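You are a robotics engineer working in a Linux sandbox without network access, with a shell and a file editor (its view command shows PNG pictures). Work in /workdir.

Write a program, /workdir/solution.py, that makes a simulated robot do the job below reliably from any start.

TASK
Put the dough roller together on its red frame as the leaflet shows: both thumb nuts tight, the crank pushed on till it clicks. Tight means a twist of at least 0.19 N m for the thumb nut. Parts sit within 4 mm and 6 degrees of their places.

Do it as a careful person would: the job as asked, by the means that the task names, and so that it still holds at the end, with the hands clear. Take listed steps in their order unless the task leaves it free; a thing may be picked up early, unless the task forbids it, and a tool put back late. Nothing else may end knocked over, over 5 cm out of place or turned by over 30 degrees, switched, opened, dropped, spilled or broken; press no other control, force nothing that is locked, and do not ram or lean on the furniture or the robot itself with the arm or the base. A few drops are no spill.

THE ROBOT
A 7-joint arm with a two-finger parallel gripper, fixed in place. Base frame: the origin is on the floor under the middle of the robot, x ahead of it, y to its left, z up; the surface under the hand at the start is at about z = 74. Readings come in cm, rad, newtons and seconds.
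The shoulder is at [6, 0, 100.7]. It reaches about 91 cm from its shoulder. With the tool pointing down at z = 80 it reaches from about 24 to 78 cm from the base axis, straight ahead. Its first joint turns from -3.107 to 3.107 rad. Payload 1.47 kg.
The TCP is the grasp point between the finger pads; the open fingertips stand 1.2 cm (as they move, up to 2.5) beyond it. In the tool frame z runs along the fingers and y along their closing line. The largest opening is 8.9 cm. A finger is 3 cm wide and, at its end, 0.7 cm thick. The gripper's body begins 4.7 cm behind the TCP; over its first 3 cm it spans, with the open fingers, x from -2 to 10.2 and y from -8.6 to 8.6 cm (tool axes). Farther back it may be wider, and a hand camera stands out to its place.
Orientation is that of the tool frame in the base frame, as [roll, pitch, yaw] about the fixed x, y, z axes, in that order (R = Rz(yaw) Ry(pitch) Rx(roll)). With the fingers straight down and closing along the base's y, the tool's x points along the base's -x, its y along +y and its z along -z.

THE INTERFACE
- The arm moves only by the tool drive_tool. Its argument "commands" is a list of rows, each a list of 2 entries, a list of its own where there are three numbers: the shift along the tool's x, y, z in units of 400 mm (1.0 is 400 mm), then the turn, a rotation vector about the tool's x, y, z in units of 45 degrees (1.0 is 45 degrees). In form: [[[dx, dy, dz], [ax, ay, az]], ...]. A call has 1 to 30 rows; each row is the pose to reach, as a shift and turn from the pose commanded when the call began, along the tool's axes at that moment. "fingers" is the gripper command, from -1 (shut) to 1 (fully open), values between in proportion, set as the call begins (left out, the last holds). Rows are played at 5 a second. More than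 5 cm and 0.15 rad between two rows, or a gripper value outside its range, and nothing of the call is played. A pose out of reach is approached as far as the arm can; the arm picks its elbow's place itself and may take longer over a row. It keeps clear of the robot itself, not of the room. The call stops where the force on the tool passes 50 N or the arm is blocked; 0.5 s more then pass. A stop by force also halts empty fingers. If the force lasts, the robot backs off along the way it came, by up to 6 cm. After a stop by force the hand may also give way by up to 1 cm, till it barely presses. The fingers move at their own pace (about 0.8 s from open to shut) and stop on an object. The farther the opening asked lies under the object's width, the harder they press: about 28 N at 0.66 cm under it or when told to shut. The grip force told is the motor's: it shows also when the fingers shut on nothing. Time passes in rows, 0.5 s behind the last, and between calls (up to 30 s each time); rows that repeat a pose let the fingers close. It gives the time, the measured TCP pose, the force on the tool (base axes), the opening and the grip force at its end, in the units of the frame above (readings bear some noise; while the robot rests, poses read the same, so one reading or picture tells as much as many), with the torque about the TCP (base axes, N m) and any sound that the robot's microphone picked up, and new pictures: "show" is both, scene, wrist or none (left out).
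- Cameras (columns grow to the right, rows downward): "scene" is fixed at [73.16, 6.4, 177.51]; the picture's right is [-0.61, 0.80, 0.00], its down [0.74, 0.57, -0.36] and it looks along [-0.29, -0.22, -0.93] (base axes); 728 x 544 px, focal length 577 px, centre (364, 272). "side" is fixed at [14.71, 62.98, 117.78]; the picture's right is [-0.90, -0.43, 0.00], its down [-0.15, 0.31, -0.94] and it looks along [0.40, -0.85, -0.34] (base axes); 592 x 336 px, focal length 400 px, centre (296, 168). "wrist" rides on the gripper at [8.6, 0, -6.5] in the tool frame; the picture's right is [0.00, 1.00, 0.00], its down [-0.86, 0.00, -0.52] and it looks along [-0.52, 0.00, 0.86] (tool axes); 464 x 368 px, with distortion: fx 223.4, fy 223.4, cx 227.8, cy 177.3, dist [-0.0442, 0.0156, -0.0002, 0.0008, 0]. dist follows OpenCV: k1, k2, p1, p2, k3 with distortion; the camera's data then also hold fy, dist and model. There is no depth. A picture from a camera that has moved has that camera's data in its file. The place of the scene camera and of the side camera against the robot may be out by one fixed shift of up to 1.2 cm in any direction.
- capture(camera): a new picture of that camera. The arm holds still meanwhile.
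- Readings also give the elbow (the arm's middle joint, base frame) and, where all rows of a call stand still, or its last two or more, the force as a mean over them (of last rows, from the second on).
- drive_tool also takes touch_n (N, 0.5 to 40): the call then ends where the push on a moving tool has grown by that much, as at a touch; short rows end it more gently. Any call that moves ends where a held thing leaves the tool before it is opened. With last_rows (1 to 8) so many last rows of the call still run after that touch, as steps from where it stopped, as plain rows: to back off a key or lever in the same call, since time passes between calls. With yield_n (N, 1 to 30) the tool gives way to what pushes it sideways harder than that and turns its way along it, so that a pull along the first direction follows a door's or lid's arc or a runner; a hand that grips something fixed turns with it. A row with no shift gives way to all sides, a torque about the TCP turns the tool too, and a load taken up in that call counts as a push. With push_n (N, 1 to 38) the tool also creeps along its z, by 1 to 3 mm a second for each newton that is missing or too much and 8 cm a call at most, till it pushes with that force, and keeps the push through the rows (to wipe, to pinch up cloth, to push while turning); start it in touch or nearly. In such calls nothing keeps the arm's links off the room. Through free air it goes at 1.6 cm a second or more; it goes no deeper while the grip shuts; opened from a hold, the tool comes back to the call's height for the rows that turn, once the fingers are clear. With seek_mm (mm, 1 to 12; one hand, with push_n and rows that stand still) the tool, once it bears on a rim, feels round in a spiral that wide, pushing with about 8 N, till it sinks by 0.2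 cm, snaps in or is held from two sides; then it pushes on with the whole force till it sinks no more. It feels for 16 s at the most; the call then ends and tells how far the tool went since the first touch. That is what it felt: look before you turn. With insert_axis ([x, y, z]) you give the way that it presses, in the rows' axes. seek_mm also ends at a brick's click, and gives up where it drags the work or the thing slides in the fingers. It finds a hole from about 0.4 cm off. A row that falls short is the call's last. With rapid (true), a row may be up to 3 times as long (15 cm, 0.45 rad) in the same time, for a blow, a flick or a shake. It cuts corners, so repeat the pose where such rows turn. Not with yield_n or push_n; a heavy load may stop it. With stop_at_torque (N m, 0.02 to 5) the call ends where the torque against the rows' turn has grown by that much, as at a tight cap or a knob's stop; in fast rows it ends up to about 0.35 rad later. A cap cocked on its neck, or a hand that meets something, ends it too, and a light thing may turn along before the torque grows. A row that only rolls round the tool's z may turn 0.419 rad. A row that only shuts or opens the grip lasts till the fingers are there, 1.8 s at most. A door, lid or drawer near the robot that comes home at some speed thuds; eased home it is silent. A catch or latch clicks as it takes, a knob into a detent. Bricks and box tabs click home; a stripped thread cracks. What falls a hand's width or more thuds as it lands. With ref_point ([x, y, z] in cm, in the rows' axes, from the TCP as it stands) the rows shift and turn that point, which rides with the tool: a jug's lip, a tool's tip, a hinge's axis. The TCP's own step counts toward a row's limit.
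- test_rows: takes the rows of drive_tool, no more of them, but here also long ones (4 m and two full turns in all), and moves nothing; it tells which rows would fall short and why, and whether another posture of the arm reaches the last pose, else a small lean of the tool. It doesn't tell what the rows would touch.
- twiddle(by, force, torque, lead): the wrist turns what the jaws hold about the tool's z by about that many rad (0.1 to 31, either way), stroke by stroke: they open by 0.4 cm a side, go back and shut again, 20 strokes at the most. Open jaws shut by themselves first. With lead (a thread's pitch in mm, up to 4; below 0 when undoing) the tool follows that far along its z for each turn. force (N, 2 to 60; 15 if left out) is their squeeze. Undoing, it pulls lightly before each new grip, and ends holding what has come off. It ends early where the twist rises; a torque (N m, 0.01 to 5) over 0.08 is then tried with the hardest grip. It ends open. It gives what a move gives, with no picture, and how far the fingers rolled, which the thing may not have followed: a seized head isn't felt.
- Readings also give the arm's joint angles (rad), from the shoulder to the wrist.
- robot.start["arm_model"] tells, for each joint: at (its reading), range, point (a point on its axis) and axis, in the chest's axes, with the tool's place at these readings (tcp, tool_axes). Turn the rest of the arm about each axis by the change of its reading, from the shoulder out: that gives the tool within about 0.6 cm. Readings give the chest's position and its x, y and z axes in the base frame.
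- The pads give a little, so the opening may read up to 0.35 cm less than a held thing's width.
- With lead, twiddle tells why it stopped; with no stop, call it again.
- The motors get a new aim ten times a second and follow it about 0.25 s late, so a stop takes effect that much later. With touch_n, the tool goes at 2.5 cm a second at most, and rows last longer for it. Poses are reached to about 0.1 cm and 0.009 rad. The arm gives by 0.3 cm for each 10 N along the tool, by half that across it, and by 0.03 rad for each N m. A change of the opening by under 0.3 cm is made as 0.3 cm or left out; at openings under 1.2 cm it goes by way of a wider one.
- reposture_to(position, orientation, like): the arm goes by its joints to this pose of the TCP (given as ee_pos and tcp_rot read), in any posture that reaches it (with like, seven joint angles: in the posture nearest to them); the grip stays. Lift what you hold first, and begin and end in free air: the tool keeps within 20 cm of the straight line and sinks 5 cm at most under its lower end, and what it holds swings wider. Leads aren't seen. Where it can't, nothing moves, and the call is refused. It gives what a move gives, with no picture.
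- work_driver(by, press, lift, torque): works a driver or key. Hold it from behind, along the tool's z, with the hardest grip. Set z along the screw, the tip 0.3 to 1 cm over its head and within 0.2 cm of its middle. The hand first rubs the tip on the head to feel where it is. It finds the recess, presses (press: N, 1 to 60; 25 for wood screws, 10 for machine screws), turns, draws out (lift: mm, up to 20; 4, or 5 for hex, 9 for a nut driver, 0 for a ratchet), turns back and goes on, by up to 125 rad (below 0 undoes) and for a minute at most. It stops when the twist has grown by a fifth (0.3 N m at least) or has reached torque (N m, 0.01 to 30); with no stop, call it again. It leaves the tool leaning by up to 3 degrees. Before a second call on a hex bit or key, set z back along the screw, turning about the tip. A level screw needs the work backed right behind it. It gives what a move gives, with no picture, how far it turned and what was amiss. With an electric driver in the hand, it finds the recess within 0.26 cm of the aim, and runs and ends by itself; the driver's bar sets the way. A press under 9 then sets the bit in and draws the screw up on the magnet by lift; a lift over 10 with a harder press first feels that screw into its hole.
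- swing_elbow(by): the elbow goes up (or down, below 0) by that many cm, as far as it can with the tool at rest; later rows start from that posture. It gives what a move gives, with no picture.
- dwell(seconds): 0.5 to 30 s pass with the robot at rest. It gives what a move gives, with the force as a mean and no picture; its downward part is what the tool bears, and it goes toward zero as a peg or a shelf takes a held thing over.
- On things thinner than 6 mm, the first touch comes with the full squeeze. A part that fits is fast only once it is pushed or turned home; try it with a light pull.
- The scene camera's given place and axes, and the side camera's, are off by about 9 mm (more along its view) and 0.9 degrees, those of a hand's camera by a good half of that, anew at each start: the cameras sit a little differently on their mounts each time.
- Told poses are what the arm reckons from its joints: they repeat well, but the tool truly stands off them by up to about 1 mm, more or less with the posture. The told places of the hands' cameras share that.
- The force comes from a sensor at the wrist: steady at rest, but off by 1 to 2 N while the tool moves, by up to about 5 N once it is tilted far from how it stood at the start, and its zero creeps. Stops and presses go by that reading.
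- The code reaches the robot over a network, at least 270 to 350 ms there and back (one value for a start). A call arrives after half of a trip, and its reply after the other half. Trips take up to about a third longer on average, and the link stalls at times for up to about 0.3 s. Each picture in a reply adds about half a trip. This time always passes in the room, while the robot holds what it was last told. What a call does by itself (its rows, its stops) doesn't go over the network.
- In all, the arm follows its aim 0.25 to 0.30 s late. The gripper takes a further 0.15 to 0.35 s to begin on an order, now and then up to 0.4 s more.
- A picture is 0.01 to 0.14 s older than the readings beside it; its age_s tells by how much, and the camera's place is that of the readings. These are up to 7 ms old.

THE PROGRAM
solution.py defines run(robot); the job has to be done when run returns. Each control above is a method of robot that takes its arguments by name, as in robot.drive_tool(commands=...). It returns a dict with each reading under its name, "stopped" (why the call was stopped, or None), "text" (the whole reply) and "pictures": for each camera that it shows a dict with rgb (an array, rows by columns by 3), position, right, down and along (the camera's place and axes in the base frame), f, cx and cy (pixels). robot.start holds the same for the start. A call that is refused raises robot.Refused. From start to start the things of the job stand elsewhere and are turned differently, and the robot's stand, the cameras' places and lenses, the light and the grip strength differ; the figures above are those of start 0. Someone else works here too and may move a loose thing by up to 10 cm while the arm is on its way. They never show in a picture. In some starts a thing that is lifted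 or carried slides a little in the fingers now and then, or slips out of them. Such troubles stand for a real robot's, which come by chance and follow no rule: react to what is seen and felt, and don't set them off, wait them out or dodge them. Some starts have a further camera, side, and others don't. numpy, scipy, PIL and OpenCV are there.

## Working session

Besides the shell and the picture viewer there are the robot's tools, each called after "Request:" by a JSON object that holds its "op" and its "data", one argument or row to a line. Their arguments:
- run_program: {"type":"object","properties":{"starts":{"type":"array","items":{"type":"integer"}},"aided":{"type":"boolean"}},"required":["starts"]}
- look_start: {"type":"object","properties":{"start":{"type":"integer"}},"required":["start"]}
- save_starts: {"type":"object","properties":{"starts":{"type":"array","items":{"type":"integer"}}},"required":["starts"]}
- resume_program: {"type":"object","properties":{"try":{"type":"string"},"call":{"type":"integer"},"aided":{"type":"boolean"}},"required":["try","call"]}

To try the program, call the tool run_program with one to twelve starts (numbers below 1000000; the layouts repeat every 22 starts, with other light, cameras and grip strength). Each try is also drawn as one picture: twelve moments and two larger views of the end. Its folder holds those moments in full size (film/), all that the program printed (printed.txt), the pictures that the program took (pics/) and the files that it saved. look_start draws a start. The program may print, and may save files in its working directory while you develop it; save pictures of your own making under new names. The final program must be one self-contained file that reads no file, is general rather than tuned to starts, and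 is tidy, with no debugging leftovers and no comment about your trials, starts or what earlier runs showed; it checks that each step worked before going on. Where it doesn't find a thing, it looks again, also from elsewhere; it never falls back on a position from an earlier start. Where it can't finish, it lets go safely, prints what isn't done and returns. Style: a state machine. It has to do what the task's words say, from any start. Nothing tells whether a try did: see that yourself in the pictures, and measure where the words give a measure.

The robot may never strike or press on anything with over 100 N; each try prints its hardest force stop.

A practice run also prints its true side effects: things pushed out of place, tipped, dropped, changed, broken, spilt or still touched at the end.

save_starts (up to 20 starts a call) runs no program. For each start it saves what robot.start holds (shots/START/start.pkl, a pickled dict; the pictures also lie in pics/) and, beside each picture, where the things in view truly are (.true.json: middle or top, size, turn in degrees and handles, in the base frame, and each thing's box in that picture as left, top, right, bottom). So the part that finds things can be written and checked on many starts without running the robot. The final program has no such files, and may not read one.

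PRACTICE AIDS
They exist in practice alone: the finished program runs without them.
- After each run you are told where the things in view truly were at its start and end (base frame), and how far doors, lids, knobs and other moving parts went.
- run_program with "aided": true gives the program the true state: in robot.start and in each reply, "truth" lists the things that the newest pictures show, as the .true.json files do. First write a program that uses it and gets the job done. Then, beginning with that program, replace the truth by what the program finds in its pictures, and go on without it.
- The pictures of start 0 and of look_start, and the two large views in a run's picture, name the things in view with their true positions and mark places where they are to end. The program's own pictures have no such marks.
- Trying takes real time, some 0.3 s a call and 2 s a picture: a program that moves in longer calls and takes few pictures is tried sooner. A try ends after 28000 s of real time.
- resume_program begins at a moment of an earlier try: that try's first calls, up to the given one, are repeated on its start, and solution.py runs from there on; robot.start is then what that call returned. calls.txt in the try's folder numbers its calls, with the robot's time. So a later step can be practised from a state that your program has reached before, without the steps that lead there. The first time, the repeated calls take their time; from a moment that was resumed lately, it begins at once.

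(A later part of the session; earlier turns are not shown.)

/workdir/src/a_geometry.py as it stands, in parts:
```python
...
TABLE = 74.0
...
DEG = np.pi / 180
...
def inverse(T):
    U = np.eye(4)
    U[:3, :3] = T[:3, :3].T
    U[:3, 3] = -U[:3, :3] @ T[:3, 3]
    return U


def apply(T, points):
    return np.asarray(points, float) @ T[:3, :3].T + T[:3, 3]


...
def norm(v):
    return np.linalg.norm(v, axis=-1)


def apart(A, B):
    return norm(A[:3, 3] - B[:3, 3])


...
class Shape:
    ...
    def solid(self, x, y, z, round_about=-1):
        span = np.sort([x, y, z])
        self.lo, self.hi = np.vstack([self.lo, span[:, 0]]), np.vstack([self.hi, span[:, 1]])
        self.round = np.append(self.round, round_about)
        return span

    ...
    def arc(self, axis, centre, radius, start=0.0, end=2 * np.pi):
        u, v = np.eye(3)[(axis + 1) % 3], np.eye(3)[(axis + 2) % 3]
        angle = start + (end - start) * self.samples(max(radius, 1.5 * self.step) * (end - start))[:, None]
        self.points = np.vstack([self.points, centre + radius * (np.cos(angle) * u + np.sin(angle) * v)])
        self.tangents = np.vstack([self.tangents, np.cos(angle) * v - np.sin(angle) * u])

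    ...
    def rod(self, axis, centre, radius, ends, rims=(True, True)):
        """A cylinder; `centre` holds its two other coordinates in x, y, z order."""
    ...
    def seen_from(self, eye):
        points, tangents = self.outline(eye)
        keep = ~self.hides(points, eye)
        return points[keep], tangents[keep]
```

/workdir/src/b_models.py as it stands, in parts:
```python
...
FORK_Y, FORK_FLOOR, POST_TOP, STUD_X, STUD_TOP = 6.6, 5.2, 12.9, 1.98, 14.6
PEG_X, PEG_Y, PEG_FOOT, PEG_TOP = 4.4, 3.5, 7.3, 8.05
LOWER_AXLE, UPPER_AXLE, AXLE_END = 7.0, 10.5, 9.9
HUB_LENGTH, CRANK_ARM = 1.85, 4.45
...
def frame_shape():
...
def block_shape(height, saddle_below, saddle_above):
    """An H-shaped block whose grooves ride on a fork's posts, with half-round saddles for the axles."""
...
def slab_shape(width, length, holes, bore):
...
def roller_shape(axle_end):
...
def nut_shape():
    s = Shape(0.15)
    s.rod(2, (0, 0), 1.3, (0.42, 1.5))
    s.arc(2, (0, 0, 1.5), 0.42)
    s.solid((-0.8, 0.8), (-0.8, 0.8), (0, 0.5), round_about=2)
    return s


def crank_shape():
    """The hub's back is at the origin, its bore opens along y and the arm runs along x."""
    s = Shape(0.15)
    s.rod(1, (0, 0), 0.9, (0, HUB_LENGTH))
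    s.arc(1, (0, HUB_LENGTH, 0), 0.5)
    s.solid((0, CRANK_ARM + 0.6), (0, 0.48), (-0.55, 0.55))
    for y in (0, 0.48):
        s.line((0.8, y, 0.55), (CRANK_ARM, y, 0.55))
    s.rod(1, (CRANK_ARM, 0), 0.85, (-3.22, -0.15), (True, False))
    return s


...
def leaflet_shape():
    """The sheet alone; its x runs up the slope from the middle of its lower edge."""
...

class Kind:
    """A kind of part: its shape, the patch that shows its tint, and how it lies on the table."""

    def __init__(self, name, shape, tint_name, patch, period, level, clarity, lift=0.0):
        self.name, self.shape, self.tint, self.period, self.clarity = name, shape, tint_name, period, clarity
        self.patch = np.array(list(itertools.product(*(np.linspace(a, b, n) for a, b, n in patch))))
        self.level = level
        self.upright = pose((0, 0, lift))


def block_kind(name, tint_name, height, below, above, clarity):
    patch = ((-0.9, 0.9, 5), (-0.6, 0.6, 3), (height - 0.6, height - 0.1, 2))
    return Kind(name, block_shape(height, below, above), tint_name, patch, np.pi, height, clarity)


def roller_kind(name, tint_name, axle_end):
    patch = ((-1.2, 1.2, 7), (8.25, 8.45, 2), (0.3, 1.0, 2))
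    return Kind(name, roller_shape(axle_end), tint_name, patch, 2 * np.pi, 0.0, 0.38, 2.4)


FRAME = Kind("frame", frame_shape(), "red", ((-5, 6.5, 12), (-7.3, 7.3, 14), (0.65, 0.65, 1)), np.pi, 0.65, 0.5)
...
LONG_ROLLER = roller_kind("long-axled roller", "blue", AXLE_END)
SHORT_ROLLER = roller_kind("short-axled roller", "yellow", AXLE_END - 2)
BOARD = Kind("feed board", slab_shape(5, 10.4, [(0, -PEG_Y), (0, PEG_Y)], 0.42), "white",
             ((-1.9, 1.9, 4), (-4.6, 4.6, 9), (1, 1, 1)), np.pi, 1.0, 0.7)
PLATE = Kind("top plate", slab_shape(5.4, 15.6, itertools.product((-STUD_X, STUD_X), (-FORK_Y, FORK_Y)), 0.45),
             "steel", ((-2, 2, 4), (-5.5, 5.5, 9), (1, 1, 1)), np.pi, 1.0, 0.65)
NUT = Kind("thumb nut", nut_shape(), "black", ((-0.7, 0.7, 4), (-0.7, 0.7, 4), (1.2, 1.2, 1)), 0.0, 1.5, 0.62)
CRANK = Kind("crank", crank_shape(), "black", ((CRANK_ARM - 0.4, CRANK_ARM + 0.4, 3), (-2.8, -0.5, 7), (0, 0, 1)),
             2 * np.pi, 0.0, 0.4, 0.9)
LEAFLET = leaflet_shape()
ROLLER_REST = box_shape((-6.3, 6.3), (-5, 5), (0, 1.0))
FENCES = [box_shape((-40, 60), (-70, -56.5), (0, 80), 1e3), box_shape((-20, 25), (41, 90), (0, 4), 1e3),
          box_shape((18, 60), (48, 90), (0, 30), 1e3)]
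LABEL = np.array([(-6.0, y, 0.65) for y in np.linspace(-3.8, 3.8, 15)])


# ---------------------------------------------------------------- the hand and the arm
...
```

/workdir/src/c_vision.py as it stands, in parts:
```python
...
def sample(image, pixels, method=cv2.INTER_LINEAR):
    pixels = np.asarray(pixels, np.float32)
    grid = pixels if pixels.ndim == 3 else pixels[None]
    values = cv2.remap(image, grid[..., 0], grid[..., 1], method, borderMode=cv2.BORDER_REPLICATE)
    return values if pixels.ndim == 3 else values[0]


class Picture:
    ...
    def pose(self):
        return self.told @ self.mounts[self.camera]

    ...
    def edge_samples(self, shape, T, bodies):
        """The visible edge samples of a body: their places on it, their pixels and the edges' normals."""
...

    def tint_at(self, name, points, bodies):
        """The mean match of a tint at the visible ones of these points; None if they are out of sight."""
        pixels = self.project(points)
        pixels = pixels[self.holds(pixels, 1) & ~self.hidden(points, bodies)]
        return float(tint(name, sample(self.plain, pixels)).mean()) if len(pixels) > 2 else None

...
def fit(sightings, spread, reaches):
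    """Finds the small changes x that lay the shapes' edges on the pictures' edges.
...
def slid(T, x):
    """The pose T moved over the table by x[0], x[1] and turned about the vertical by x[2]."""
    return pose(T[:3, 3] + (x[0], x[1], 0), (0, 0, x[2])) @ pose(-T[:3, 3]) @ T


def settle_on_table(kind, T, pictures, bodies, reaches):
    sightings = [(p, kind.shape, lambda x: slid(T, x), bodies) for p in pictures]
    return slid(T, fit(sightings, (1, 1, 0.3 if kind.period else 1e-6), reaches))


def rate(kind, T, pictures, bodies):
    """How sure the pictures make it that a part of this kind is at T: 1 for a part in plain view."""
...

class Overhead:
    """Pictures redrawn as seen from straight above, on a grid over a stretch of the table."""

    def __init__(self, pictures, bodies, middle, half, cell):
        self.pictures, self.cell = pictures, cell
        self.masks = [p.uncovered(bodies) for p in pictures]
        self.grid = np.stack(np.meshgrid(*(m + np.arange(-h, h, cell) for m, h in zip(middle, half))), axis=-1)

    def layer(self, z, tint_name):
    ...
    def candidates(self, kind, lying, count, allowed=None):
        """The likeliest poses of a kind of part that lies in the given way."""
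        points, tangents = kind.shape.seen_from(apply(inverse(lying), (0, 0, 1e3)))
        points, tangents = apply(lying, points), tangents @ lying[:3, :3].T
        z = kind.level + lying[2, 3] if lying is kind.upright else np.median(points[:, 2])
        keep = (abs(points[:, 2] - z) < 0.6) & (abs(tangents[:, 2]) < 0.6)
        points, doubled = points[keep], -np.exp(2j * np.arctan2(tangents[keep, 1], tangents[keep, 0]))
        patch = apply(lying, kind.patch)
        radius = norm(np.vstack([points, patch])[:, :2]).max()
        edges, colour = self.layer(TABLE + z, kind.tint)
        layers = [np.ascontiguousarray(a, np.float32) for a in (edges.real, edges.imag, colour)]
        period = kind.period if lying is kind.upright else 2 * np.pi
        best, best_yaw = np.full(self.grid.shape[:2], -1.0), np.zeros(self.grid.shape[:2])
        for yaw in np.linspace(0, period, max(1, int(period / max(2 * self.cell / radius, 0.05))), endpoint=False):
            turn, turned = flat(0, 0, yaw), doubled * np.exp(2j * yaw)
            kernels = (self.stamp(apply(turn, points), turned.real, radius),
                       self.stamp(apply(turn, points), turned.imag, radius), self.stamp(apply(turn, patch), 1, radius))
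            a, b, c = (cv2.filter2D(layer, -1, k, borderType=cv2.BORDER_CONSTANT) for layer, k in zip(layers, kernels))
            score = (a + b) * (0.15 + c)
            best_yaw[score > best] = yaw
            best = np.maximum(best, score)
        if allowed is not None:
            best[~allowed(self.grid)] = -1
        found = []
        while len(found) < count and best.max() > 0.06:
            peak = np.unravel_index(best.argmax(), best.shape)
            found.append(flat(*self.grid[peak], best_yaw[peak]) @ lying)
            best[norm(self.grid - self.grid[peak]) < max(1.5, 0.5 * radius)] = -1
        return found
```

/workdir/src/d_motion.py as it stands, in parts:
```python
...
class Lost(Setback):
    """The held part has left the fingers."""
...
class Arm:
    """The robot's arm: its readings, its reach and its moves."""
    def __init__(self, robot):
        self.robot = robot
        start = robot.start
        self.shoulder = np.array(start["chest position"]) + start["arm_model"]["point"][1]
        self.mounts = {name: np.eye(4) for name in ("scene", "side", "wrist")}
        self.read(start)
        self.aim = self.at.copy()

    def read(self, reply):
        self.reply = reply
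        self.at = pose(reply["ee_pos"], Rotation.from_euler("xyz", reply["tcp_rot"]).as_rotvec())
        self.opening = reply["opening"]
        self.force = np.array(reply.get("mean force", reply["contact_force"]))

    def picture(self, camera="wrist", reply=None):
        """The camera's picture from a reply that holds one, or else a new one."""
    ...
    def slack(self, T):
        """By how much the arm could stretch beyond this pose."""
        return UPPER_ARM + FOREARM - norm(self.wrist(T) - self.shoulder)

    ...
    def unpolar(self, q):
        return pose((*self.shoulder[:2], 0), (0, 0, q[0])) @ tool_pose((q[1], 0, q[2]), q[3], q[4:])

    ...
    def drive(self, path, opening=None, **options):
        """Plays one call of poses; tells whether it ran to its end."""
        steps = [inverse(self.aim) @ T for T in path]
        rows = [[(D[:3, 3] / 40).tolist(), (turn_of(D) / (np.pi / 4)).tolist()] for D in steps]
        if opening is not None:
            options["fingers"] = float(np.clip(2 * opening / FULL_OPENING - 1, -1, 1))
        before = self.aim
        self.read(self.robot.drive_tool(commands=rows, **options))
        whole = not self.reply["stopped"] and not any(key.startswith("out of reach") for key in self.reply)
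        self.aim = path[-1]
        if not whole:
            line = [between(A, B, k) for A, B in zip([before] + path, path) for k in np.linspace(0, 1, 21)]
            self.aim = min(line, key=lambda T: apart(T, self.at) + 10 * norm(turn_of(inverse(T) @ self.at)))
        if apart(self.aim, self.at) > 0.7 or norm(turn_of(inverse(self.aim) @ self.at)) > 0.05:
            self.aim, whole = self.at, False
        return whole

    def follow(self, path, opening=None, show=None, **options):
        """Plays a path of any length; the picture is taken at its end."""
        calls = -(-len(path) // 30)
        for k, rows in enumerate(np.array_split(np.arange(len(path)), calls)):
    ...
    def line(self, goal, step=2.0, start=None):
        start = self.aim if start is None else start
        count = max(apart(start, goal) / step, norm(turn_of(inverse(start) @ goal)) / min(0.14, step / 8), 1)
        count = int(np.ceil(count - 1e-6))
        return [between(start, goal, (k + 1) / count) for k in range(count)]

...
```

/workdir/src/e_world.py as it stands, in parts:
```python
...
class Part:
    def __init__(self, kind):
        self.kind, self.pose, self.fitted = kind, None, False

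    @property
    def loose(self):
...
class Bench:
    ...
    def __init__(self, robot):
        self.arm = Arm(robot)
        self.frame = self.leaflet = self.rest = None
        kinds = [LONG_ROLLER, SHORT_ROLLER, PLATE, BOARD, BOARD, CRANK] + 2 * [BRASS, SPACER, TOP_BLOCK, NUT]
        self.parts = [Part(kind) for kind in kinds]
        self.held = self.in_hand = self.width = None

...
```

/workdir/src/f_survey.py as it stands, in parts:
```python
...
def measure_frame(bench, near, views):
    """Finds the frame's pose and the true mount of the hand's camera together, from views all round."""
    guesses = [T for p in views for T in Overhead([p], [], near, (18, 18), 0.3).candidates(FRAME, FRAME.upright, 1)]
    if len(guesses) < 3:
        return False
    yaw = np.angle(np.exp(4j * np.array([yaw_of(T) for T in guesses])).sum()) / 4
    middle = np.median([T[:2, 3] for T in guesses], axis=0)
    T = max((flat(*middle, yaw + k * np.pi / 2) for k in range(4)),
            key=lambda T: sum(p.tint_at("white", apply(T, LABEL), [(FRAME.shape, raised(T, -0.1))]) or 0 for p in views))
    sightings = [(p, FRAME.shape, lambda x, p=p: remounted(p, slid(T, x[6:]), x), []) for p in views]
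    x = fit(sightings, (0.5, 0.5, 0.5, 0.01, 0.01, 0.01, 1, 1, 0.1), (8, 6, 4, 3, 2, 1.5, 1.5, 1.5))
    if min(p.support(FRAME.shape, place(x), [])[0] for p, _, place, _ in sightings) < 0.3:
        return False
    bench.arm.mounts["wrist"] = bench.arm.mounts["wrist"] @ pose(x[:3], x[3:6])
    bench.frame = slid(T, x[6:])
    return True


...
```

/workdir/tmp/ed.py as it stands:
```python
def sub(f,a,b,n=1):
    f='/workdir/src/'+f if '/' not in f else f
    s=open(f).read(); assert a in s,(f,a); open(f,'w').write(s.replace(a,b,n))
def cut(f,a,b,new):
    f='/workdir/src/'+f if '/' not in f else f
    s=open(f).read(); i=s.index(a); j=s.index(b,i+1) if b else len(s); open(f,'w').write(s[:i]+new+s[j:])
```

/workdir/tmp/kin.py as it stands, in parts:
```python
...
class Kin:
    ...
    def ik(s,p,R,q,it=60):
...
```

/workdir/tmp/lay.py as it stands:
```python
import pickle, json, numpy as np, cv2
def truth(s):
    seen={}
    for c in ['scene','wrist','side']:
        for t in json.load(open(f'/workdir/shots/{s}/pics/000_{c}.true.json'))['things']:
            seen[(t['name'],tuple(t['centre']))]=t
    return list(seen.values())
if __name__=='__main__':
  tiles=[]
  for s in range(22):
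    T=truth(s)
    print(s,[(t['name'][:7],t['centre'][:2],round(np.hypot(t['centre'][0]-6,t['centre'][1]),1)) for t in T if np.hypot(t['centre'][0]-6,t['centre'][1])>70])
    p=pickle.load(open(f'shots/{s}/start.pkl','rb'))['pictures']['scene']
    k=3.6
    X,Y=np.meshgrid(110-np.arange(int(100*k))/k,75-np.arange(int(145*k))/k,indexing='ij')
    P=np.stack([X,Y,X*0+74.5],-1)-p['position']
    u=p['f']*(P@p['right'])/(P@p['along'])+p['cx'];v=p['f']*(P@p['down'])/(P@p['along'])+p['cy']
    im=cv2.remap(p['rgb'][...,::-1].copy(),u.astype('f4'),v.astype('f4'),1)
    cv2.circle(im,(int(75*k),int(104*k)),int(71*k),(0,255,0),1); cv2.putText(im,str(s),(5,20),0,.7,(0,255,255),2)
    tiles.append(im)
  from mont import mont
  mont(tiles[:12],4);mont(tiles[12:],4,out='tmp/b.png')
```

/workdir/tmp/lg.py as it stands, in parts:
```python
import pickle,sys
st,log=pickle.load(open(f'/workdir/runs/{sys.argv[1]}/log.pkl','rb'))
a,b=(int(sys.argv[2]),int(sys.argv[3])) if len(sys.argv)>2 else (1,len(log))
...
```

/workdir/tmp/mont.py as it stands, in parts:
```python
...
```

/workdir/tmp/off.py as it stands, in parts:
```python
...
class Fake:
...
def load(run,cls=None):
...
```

View /workdir/tmp/a.png

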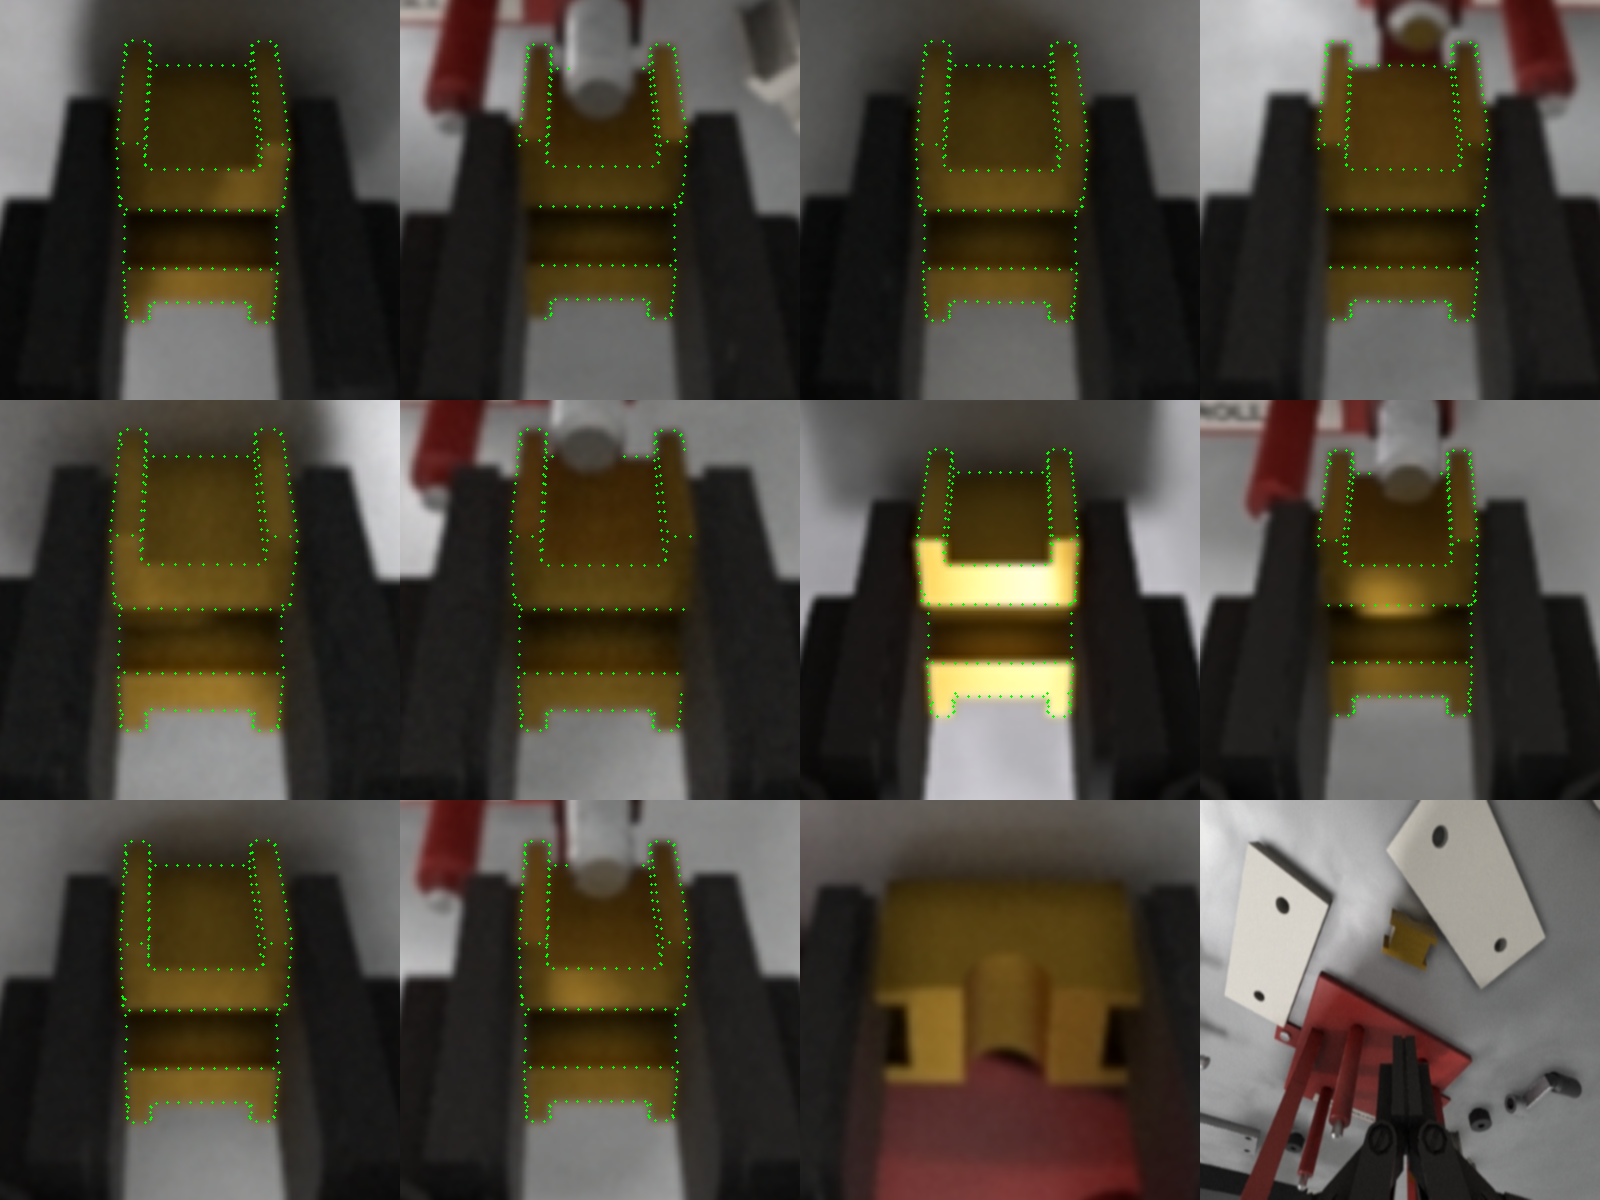

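```bash
cd /workdir; cat runs/011_start21/calls.txt | tail -5 | cut -c1-200; python3 - <<'E'
import sys; sys.path.insert(0,'/workdir/tmp')
from ed import *
# ---- models: ways of lying
cut('b_models.py','class Kind:','LEAFLET = leaflet_shape()','''class Kind:
    """A kind of part: its shape, the patch that shows its tint, and the ways in which it can lie.

    It looks the same when turned by `period` about its z, and a plain view of it rates about `clarity`.
    """

    def __init__(self, name, shape, tint_name, patch, period, clarity, lyings):
        self.name, self.shape, self.tint, self.period, self.clarity = name, shape, tint_name, period, clarity
        self.patch = np.array(list(itertools.product(*(np.linspace(a, b, n) for a, b, n in patch))))
        self.lyings = lyings

    def lying_of(self, T):
        """The way of lying that is nearest to a pose."""
        return min(self.lyings, key=lambda lying: norm(abs(lying.pose[2, :3]) - abs(T[2, :3]))
                   + abs(lying.pose[2, 2] - T[2, 2]) + 0.01 * abs(TABLE + lying.pose[2, 3] - T[2, 3]))


class Lying:
    """A part's pose over a point of the table, the height of its plainest edges and the quarter turns to right it."""

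    def __init__(self, position, turn, level, flips=0):
        self.pose, self.level, self.flips = pose(position, np.multiply(turn, DEG)), level, flips


def block_kind(name, tint_name, height, below, above, clarity):
    patch = ((-0.9, 0.9, 5), (-0.6, 0.6, 3), (height - 0.6, height - 0.1, 2))
    lyings = [Lying((0, 0, 0), (0, 0, 0), height), Lying((0, height / 2, 0.95), (90, 0, 0), 1.9, 1),
              Lying((-height / 2, 0, 1.6), (0, 90, 0), 3.2, 1)]
    if below != above:
        lyings.append(Lying((0, 0, height), (180, 0, 0), height, 2))
    return Kind(name, block_shape(height, below, above), tint_name, patch, np.pi, clarity, lyings)


def roller_kind(name, tint_name, axle_end):
    patch = ((-1.2, 1.2, 7), (8.25, 8.45, 2), (0.3, 1.0, 2))
    lyings = [Lying((0, 0, z), (0, 0, 0), z) for z in (2.4, 1.65)]
    return Kind(name, roller_shape(axle_end), tint_name, patch, 2 * np.pi, 0.38, lyings)


FLAT = [Lying((0, 0, 0), (0, 0, 0), 1.0)]
FRAME = Kind("frame", frame_shape(), "red", ((-5, 6.5, 12), (-7.3, 7.3, 14), (0.65, 0.65, 1)), np.pi, 0.5,
             [Lying((0, 0, 0), (0, 0, 0), 0.65)])
BRASS = block_kind("brass bearing block", "yellow", 1.8, False, True, 0.32)
SPACER = block_kind("spacer block", "white", 3.5, True, True, 0.28)
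TOP_BLOCK = block_kind("top block", "black", 2.4, True, False, 0.38)
LONG_ROLLER = roller_kind("long-axled roller", "blue", AXLE_END)
SHORT_ROLLER = roller_kind("short-axled roller", "yellow", AXLE_END - 2)
BOARD = Kind("feed board", slab_shape(5, 10.4, [(0, -PEG_Y), (0, PEG_Y)], 0.42), "white",
             ((-1.9, 1.9, 4), (-4.6, 4.6, 9), (1, 1, 1)), np.pi, 0.7, FLAT)
PLATE = Kind("top plate", slab_shape(5.4, 15.6, itertools.product((-STUD_X, STUD_X), (-FORK_Y, FORK_Y)), 0.45),
             "steel", ((-2, 2, 4), (-5.5, 5.5, 9), (1, 1, 1)), np.pi, 0.65, FLAT)
NUT = Kind("thumb nut", nut_shape(), "black", ((-0.7, 0.7, 4), (-0.7, 0.7, 4), (1.2, 1.2, 1)), 0.0, 0.62,
           [Lying((0, 0, 0), (0, 0, 0), 1.5), Lying((0, 0.96, 1.3), (90, 0, 0), 1.3, 1),
            Lying((0, 0, 1.5), (180, 0, 0), 1.08, 2)])
CRANK = Kind("crank", crank_shape(), "black", ((CRANK_ARM - 0.4, CRANK_ARM + 0.4, 3), (-2.8, -0.5, 7), (0, 0, 1)),
             2 * np.pi, 0.4, [Lying((0, 0, 0.9), (0, turn, 0), 0.9) for turn in (0, 180)])
''')
sub('b_models.py','''    s.solid((-0.8, 0.8), (-0.8, 0.8), (0, 0.5), round_about=2)
''','''    s.arc(2, (0, 0, 0), 0.42)
    s.rod(2, (0, 0), 0.8, (0, 0.42), (True, False))
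''')
sub('b_models.py','''    for y in (0, 0.48):
        s.line((0.8, y, 0.55), (CRANK_ARM, y, 0.55))
''','''    for y, z in itertools.product((0, 0.48), (-0.55, 0.55)):
        s.line((0.8, y, z), (CRANK_ARM, y, z))
''')
# ---- vision
sub('c_vision.py','''        points, tangents = kind.shape.seen_from(apply(inverse(lying), (0, 0, 1e3)))
        points, tangents = apply(lying, points), tangents @ lying[:3, :3].T
        z = kind.level + lying[2, 3] if lying is kind.upright else np.median(points[:, 2])
''','''        period = kind.period if abs(lying.pose[2, 2]) > 0.9 else 2 * np.pi
        z, lying = lying.level, lying.pose
        points, tangents = kind.shape.seen_from(apply(inverse(lying), (0, 0, 1e3)))
        points, tangents = apply(lying, points), tangents @ lying[:3, :3].T
''')
sub('c_vision.py','''        period = kind.period if lying is kind.upright else 2 * np.pi
        best''','''        best''')
sub('c_vision.py','return slid(T, fit(sightings, (1, 1, 0.3 if kind.period else 1e-6), reaches))','return slid(T, fit(sightings, (1, 1, 0.3 if kind.period or abs(T[2, 2]) < 0.9 else 1e-6), reaches))')
sub('c_vision.py','''class Overhead:''','''def track(kind, T, pivot, spans, spread, pictures, bodies):
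    """Finds a part that was thought to be at T and may have shifted along and turned about the pivot's axes.

    `spans` holds the values to try for the three shifts and the three turns.
    """
    changes = np.array(list(itertools.product(*spans)), float)
    moves = np.tile(np.eye(4), (len(changes), 1, 1))
    moves[:, :3, :3], moves[:, :3, 3] = Rotation.from_rotvec(changes[:, 3:]).as_matrix(), changes[:, :3]
    guesses = pivot @ moves @ inverse(pivot) @ T
    score = sum(picture.supports(kind.shape, T, guesses, bodies) for picture in pictures)
    starts = [0 * changes[0]]
    for _ in range(4):
        starts.append(changes[score.argmax()])
        score[norm((changes - starts[-1]) * (1, 1, 1, 2, 2, 2)) < 0.3] = -1
    found = []
    for start in starts:
        def place(x):
            return pivot @ pose((start + x)[:3], (start + x)[3:]) @ inverse(pivot) @ T
        U = place(fit([(picture, kind.shape, place, bodies) for picture in pictures], spread, (4, 3, 2, 2)))
        found.append((U, rate(kind, U, pictures, bodies)))
    return max(found, key=lambda f: f[1] * (1 - 0.08 * min(apart(f[0], T), 1.5)))


class Overhead:''')
sub('c_vision.py','''    def tint_at(''','''    def supports(self, shape, T, guesses, bodies):
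        """A quick and lenient support for each of many poses near T."""
        points, _, normals, _ = self.edge_samples(shape, T, bodies)
        if len(points) < 8:
            return np.zeros(len(guesses))
        some = slice(None, None, len(points) // 100 + 1)
        doubled = np.c_[normals[:, 0] ** 2 - normals[:, 1] ** 2, 2 * normals[:, 0] * normals[:, 1]][some]
        edges, scores = cv2.GaussianBlur(self.edges, (0, 0), 1.2), []
        for M in np.array_split(inverse(self.pose) @ guesses, len(guesses) // 4000 + 1):
            pixels = self.pixels(points[some] @ M[:, :3, :3].transpose(0, 2, 1) + M[:, None, :3, 3])
            scores.append((sample(edges, pixels) * doubled).sum(axis=2).mean(axis=1))
        return np.concatenate(scores)

    def tint_at(''')
sub('a_geometry.py','''def apart(A, B):''','''def span(low, high, step):
    return np.arange(low, high + step / 2, step)


def apart(A, B):''')
sub('f_survey.py','FRAME.upright','FRAME.lyings[0]')
# ---- motion
sub('d_motion.py','''        self.read(start)
''','''        self.holding = None
        self.read(start)
''')
sub('d_motion.py','''            self.aim, whole = self.at, False
        return whole''','''            self.aim, whole = self.at, False
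        if "the measured one" in self.reply["text"]:
            self.aim = self.at
        if self.holding and (self.opening < 0.55 * self.holding or "left the tool" in (self.reply["stopped"] or "")):
            raise Lost("the part has left the fingers")
        return whole''')
sub('e_world.py','self.held = self.in_hand = self.width = None','self.held = self.in_hand = None')
sub('e_world.py','''        self.kind, self.pose, self.fitted = kind, None, False
''','''        self.kind, self.pose, self.fitted = kind, None, False
        self.last_seen, self.tumbled = None, False
''')
E
grep -h "stopped in" -r runs/011_start*/calls.txt | head -3; python3 tmp/lg.py 011_start0 37 39 full | cut -c1-900
```

```text
22 83.5 s drive_tool
23 85.7 s drive_tool
24 88.1 s drive_tool
25 89.5 s drive_tool
26 91.4 s drive_tool
37 drive_tool 1 {} t: 120.6 | ee_pos: [55.78, -6.8, 90.38] | tcp_rot: [-3.14, 0.012, 0.005] | contact_force: [-0.1, 0.4, -0.4] | torque: [-0.05, -0.01, 0.0] | opening: 1.88 | grasp_force: 28.1 | joint angles: [-0.443, 0.192, 0.325, 2.002, -0.073, 0.972, -0.087] | elbow: [16.21, -3.01, 128.5] | joints allow a turn about the tool's z of: [3.142, -3.491] | chest position: [-0.0, 0.01, 100.7] | chest axes: [[1.0, 0.0, 0.0], [0.0, 1.0, 0.0], [0.0, 0.0, 1.0]]
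38 drive_tool 1 {} t: 121.7 | ee_pos: [55.81, -6.61, 90.36] | tcp_rot: [-3.14, 0.012, -0.003] | contact_force: [0.1, -0.1, -0.5] | torque: [0.03, 0.01, 0.0] | opening: 1.88 | grasp_force: 27.9 | joint angles: [-0.442, 0.194, 0.325, 2.002, -0.073, 0.972, -0.077] | elbow: [16.21, -3.01, 128.5] | joints allow a turn about the tool's z of: [3.142, -3.491] | chest position: [-0.0, 0.01, 100.7] | chest axes: [[1.0, 0.0, 0.0], [0.0, 1.0, 0.0], [0.0, 0.0, 1.0]]
39 drive_tool 14 {'touch_n': 4} t: 123.2 | ee_pos: [55.83, -6.63, 90.04] | tcp_rot: [-3.14, 0.012, -0.003] | contact_force: [-0.1, 0.1, 0.5] | torque: [-0.02, -0.02, 0.0] | opening: 1.88 | grasp_force: 27.9 | joint angles: [-0.438, 0.197, 0.323, 2.005, -0.075, 0.962, -0.075] | elbow: [16.3, -3.01, 128.5] | joints allow a turn about the tool's z of: [3.142, -3.491] | chest position: [-0.0, 0.01, 100.7] | chest axes: [[1.0, 0.0, 0.0], [0.0, 1.0, 0.0], [0.0, 0.0, 1.0]] | stopped in row 3: the force on the tool changed by as much as was asked; the commanded pose now lies on the row's line, as far along as the tool got
```

```bash
cd /workdir; cat > tmp/t6.py <<'E'
exec(open('/workdir/tmp/off.py').read())
from kin import Kin
st=pickle.load(open('shots/0/start.pkl','rb'));k=Kin(st);arm=Arm(Fake(st))
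for r in (48,56,64):
  for out,side in ((0,0),(0,30),(0,52),(0,-52),(30,20),(30,-20),(52,0),(-28,0),(-20,20)):
    res=[]
    for tw in (90,180,270):
        T=arm.unpolar(np.array([0,r,77,tw*DEG,out*DEG,side*DEG]))
        k.lim[2]=(-.0301,.0301)
        q,ok=k.ik(T[:3,3],T[:3,:3],[0,.6,0,1.3,-side*DEG*0,1.0-out*DEG,np.pi-tw*DEG],200)
        res.append(f"{ok} J5 {q[4]/DEG:.0f} J6 {q[5]/DEG:.0f} dJ7 {q[6]/DEG-180+tw:.0f}")
    print(r,out,side,res[1],round(arm.slack(T),1))
E
python3 tmp/t6.py
```

```text
48 0 0 True J5 -0 J6 33 dJ7 0 24.5
48 0 30 True J5 41 J6 48 dJ7 -42 22.8
48 0 52 True J5 53 J6 68 dJ7 -56 19.8
48 0 -52 True J5 -53 J6 68 dJ7 56 19.8
48 30 20 True J5 101 J6 20 dJ7 -98 34.3
48 30 -20 True J5 -101 J6 20 dJ7 98 34.3
48 52 0 True J5 -0 J6 -61 dJ7 -0 37.0
48 -28 0 True J5 -0 J6 75 dJ7 0 12.0
48 -20 20 True J5 18 J6 67 dJ7 -18 15.0
56 0 0 True J5 -0 J6 41 dJ7 0 16.5
56 0 30 True J5 38 J6 54 dJ7 -35 15.1
56 0 52 True J5 52 J6 72 dJ7 -48 12.5
56 0 -52 True J5 -52 J6 72 dJ7 48 12.5
56 30 20 True J5 89 J6 20 dJ7 -84 26.5
56 30 -20 True J5 -89 J6 20 dJ7 84 26.5
56 52 0 True J5 -0 J6 -49 dJ7 -0 29.9
56 -28 0 True J5 -0 J6 88 dJ7 0 4.0
56 -20 20 True J5 17 J6 77 dJ7 -14 7.1
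64 0 0 True J5 -0 J6 51 dJ7 0 8.5
64 0 30 True J5 34 J6 62 dJ7 -28 7.3
64 0 52 True J5 51 J6 79 dJ7 -38 5.0
64 0 -52 True J5 -51 J6 79 dJ7 38 5.0
64 30 20 True J5 74 J6 21 dJ7 -68 18.7
64 30 -20 True J5 -74 J6 21 dJ7 68 18.7
64 52 0 True J5 0 J6 -39 dJ7 -0 22.5
64 -28 0 False J5 0 J6 103 dJ7 -0 -4.0
64 -20 20 False J5 16 J6 103 dJ7 -6 -0.8
```

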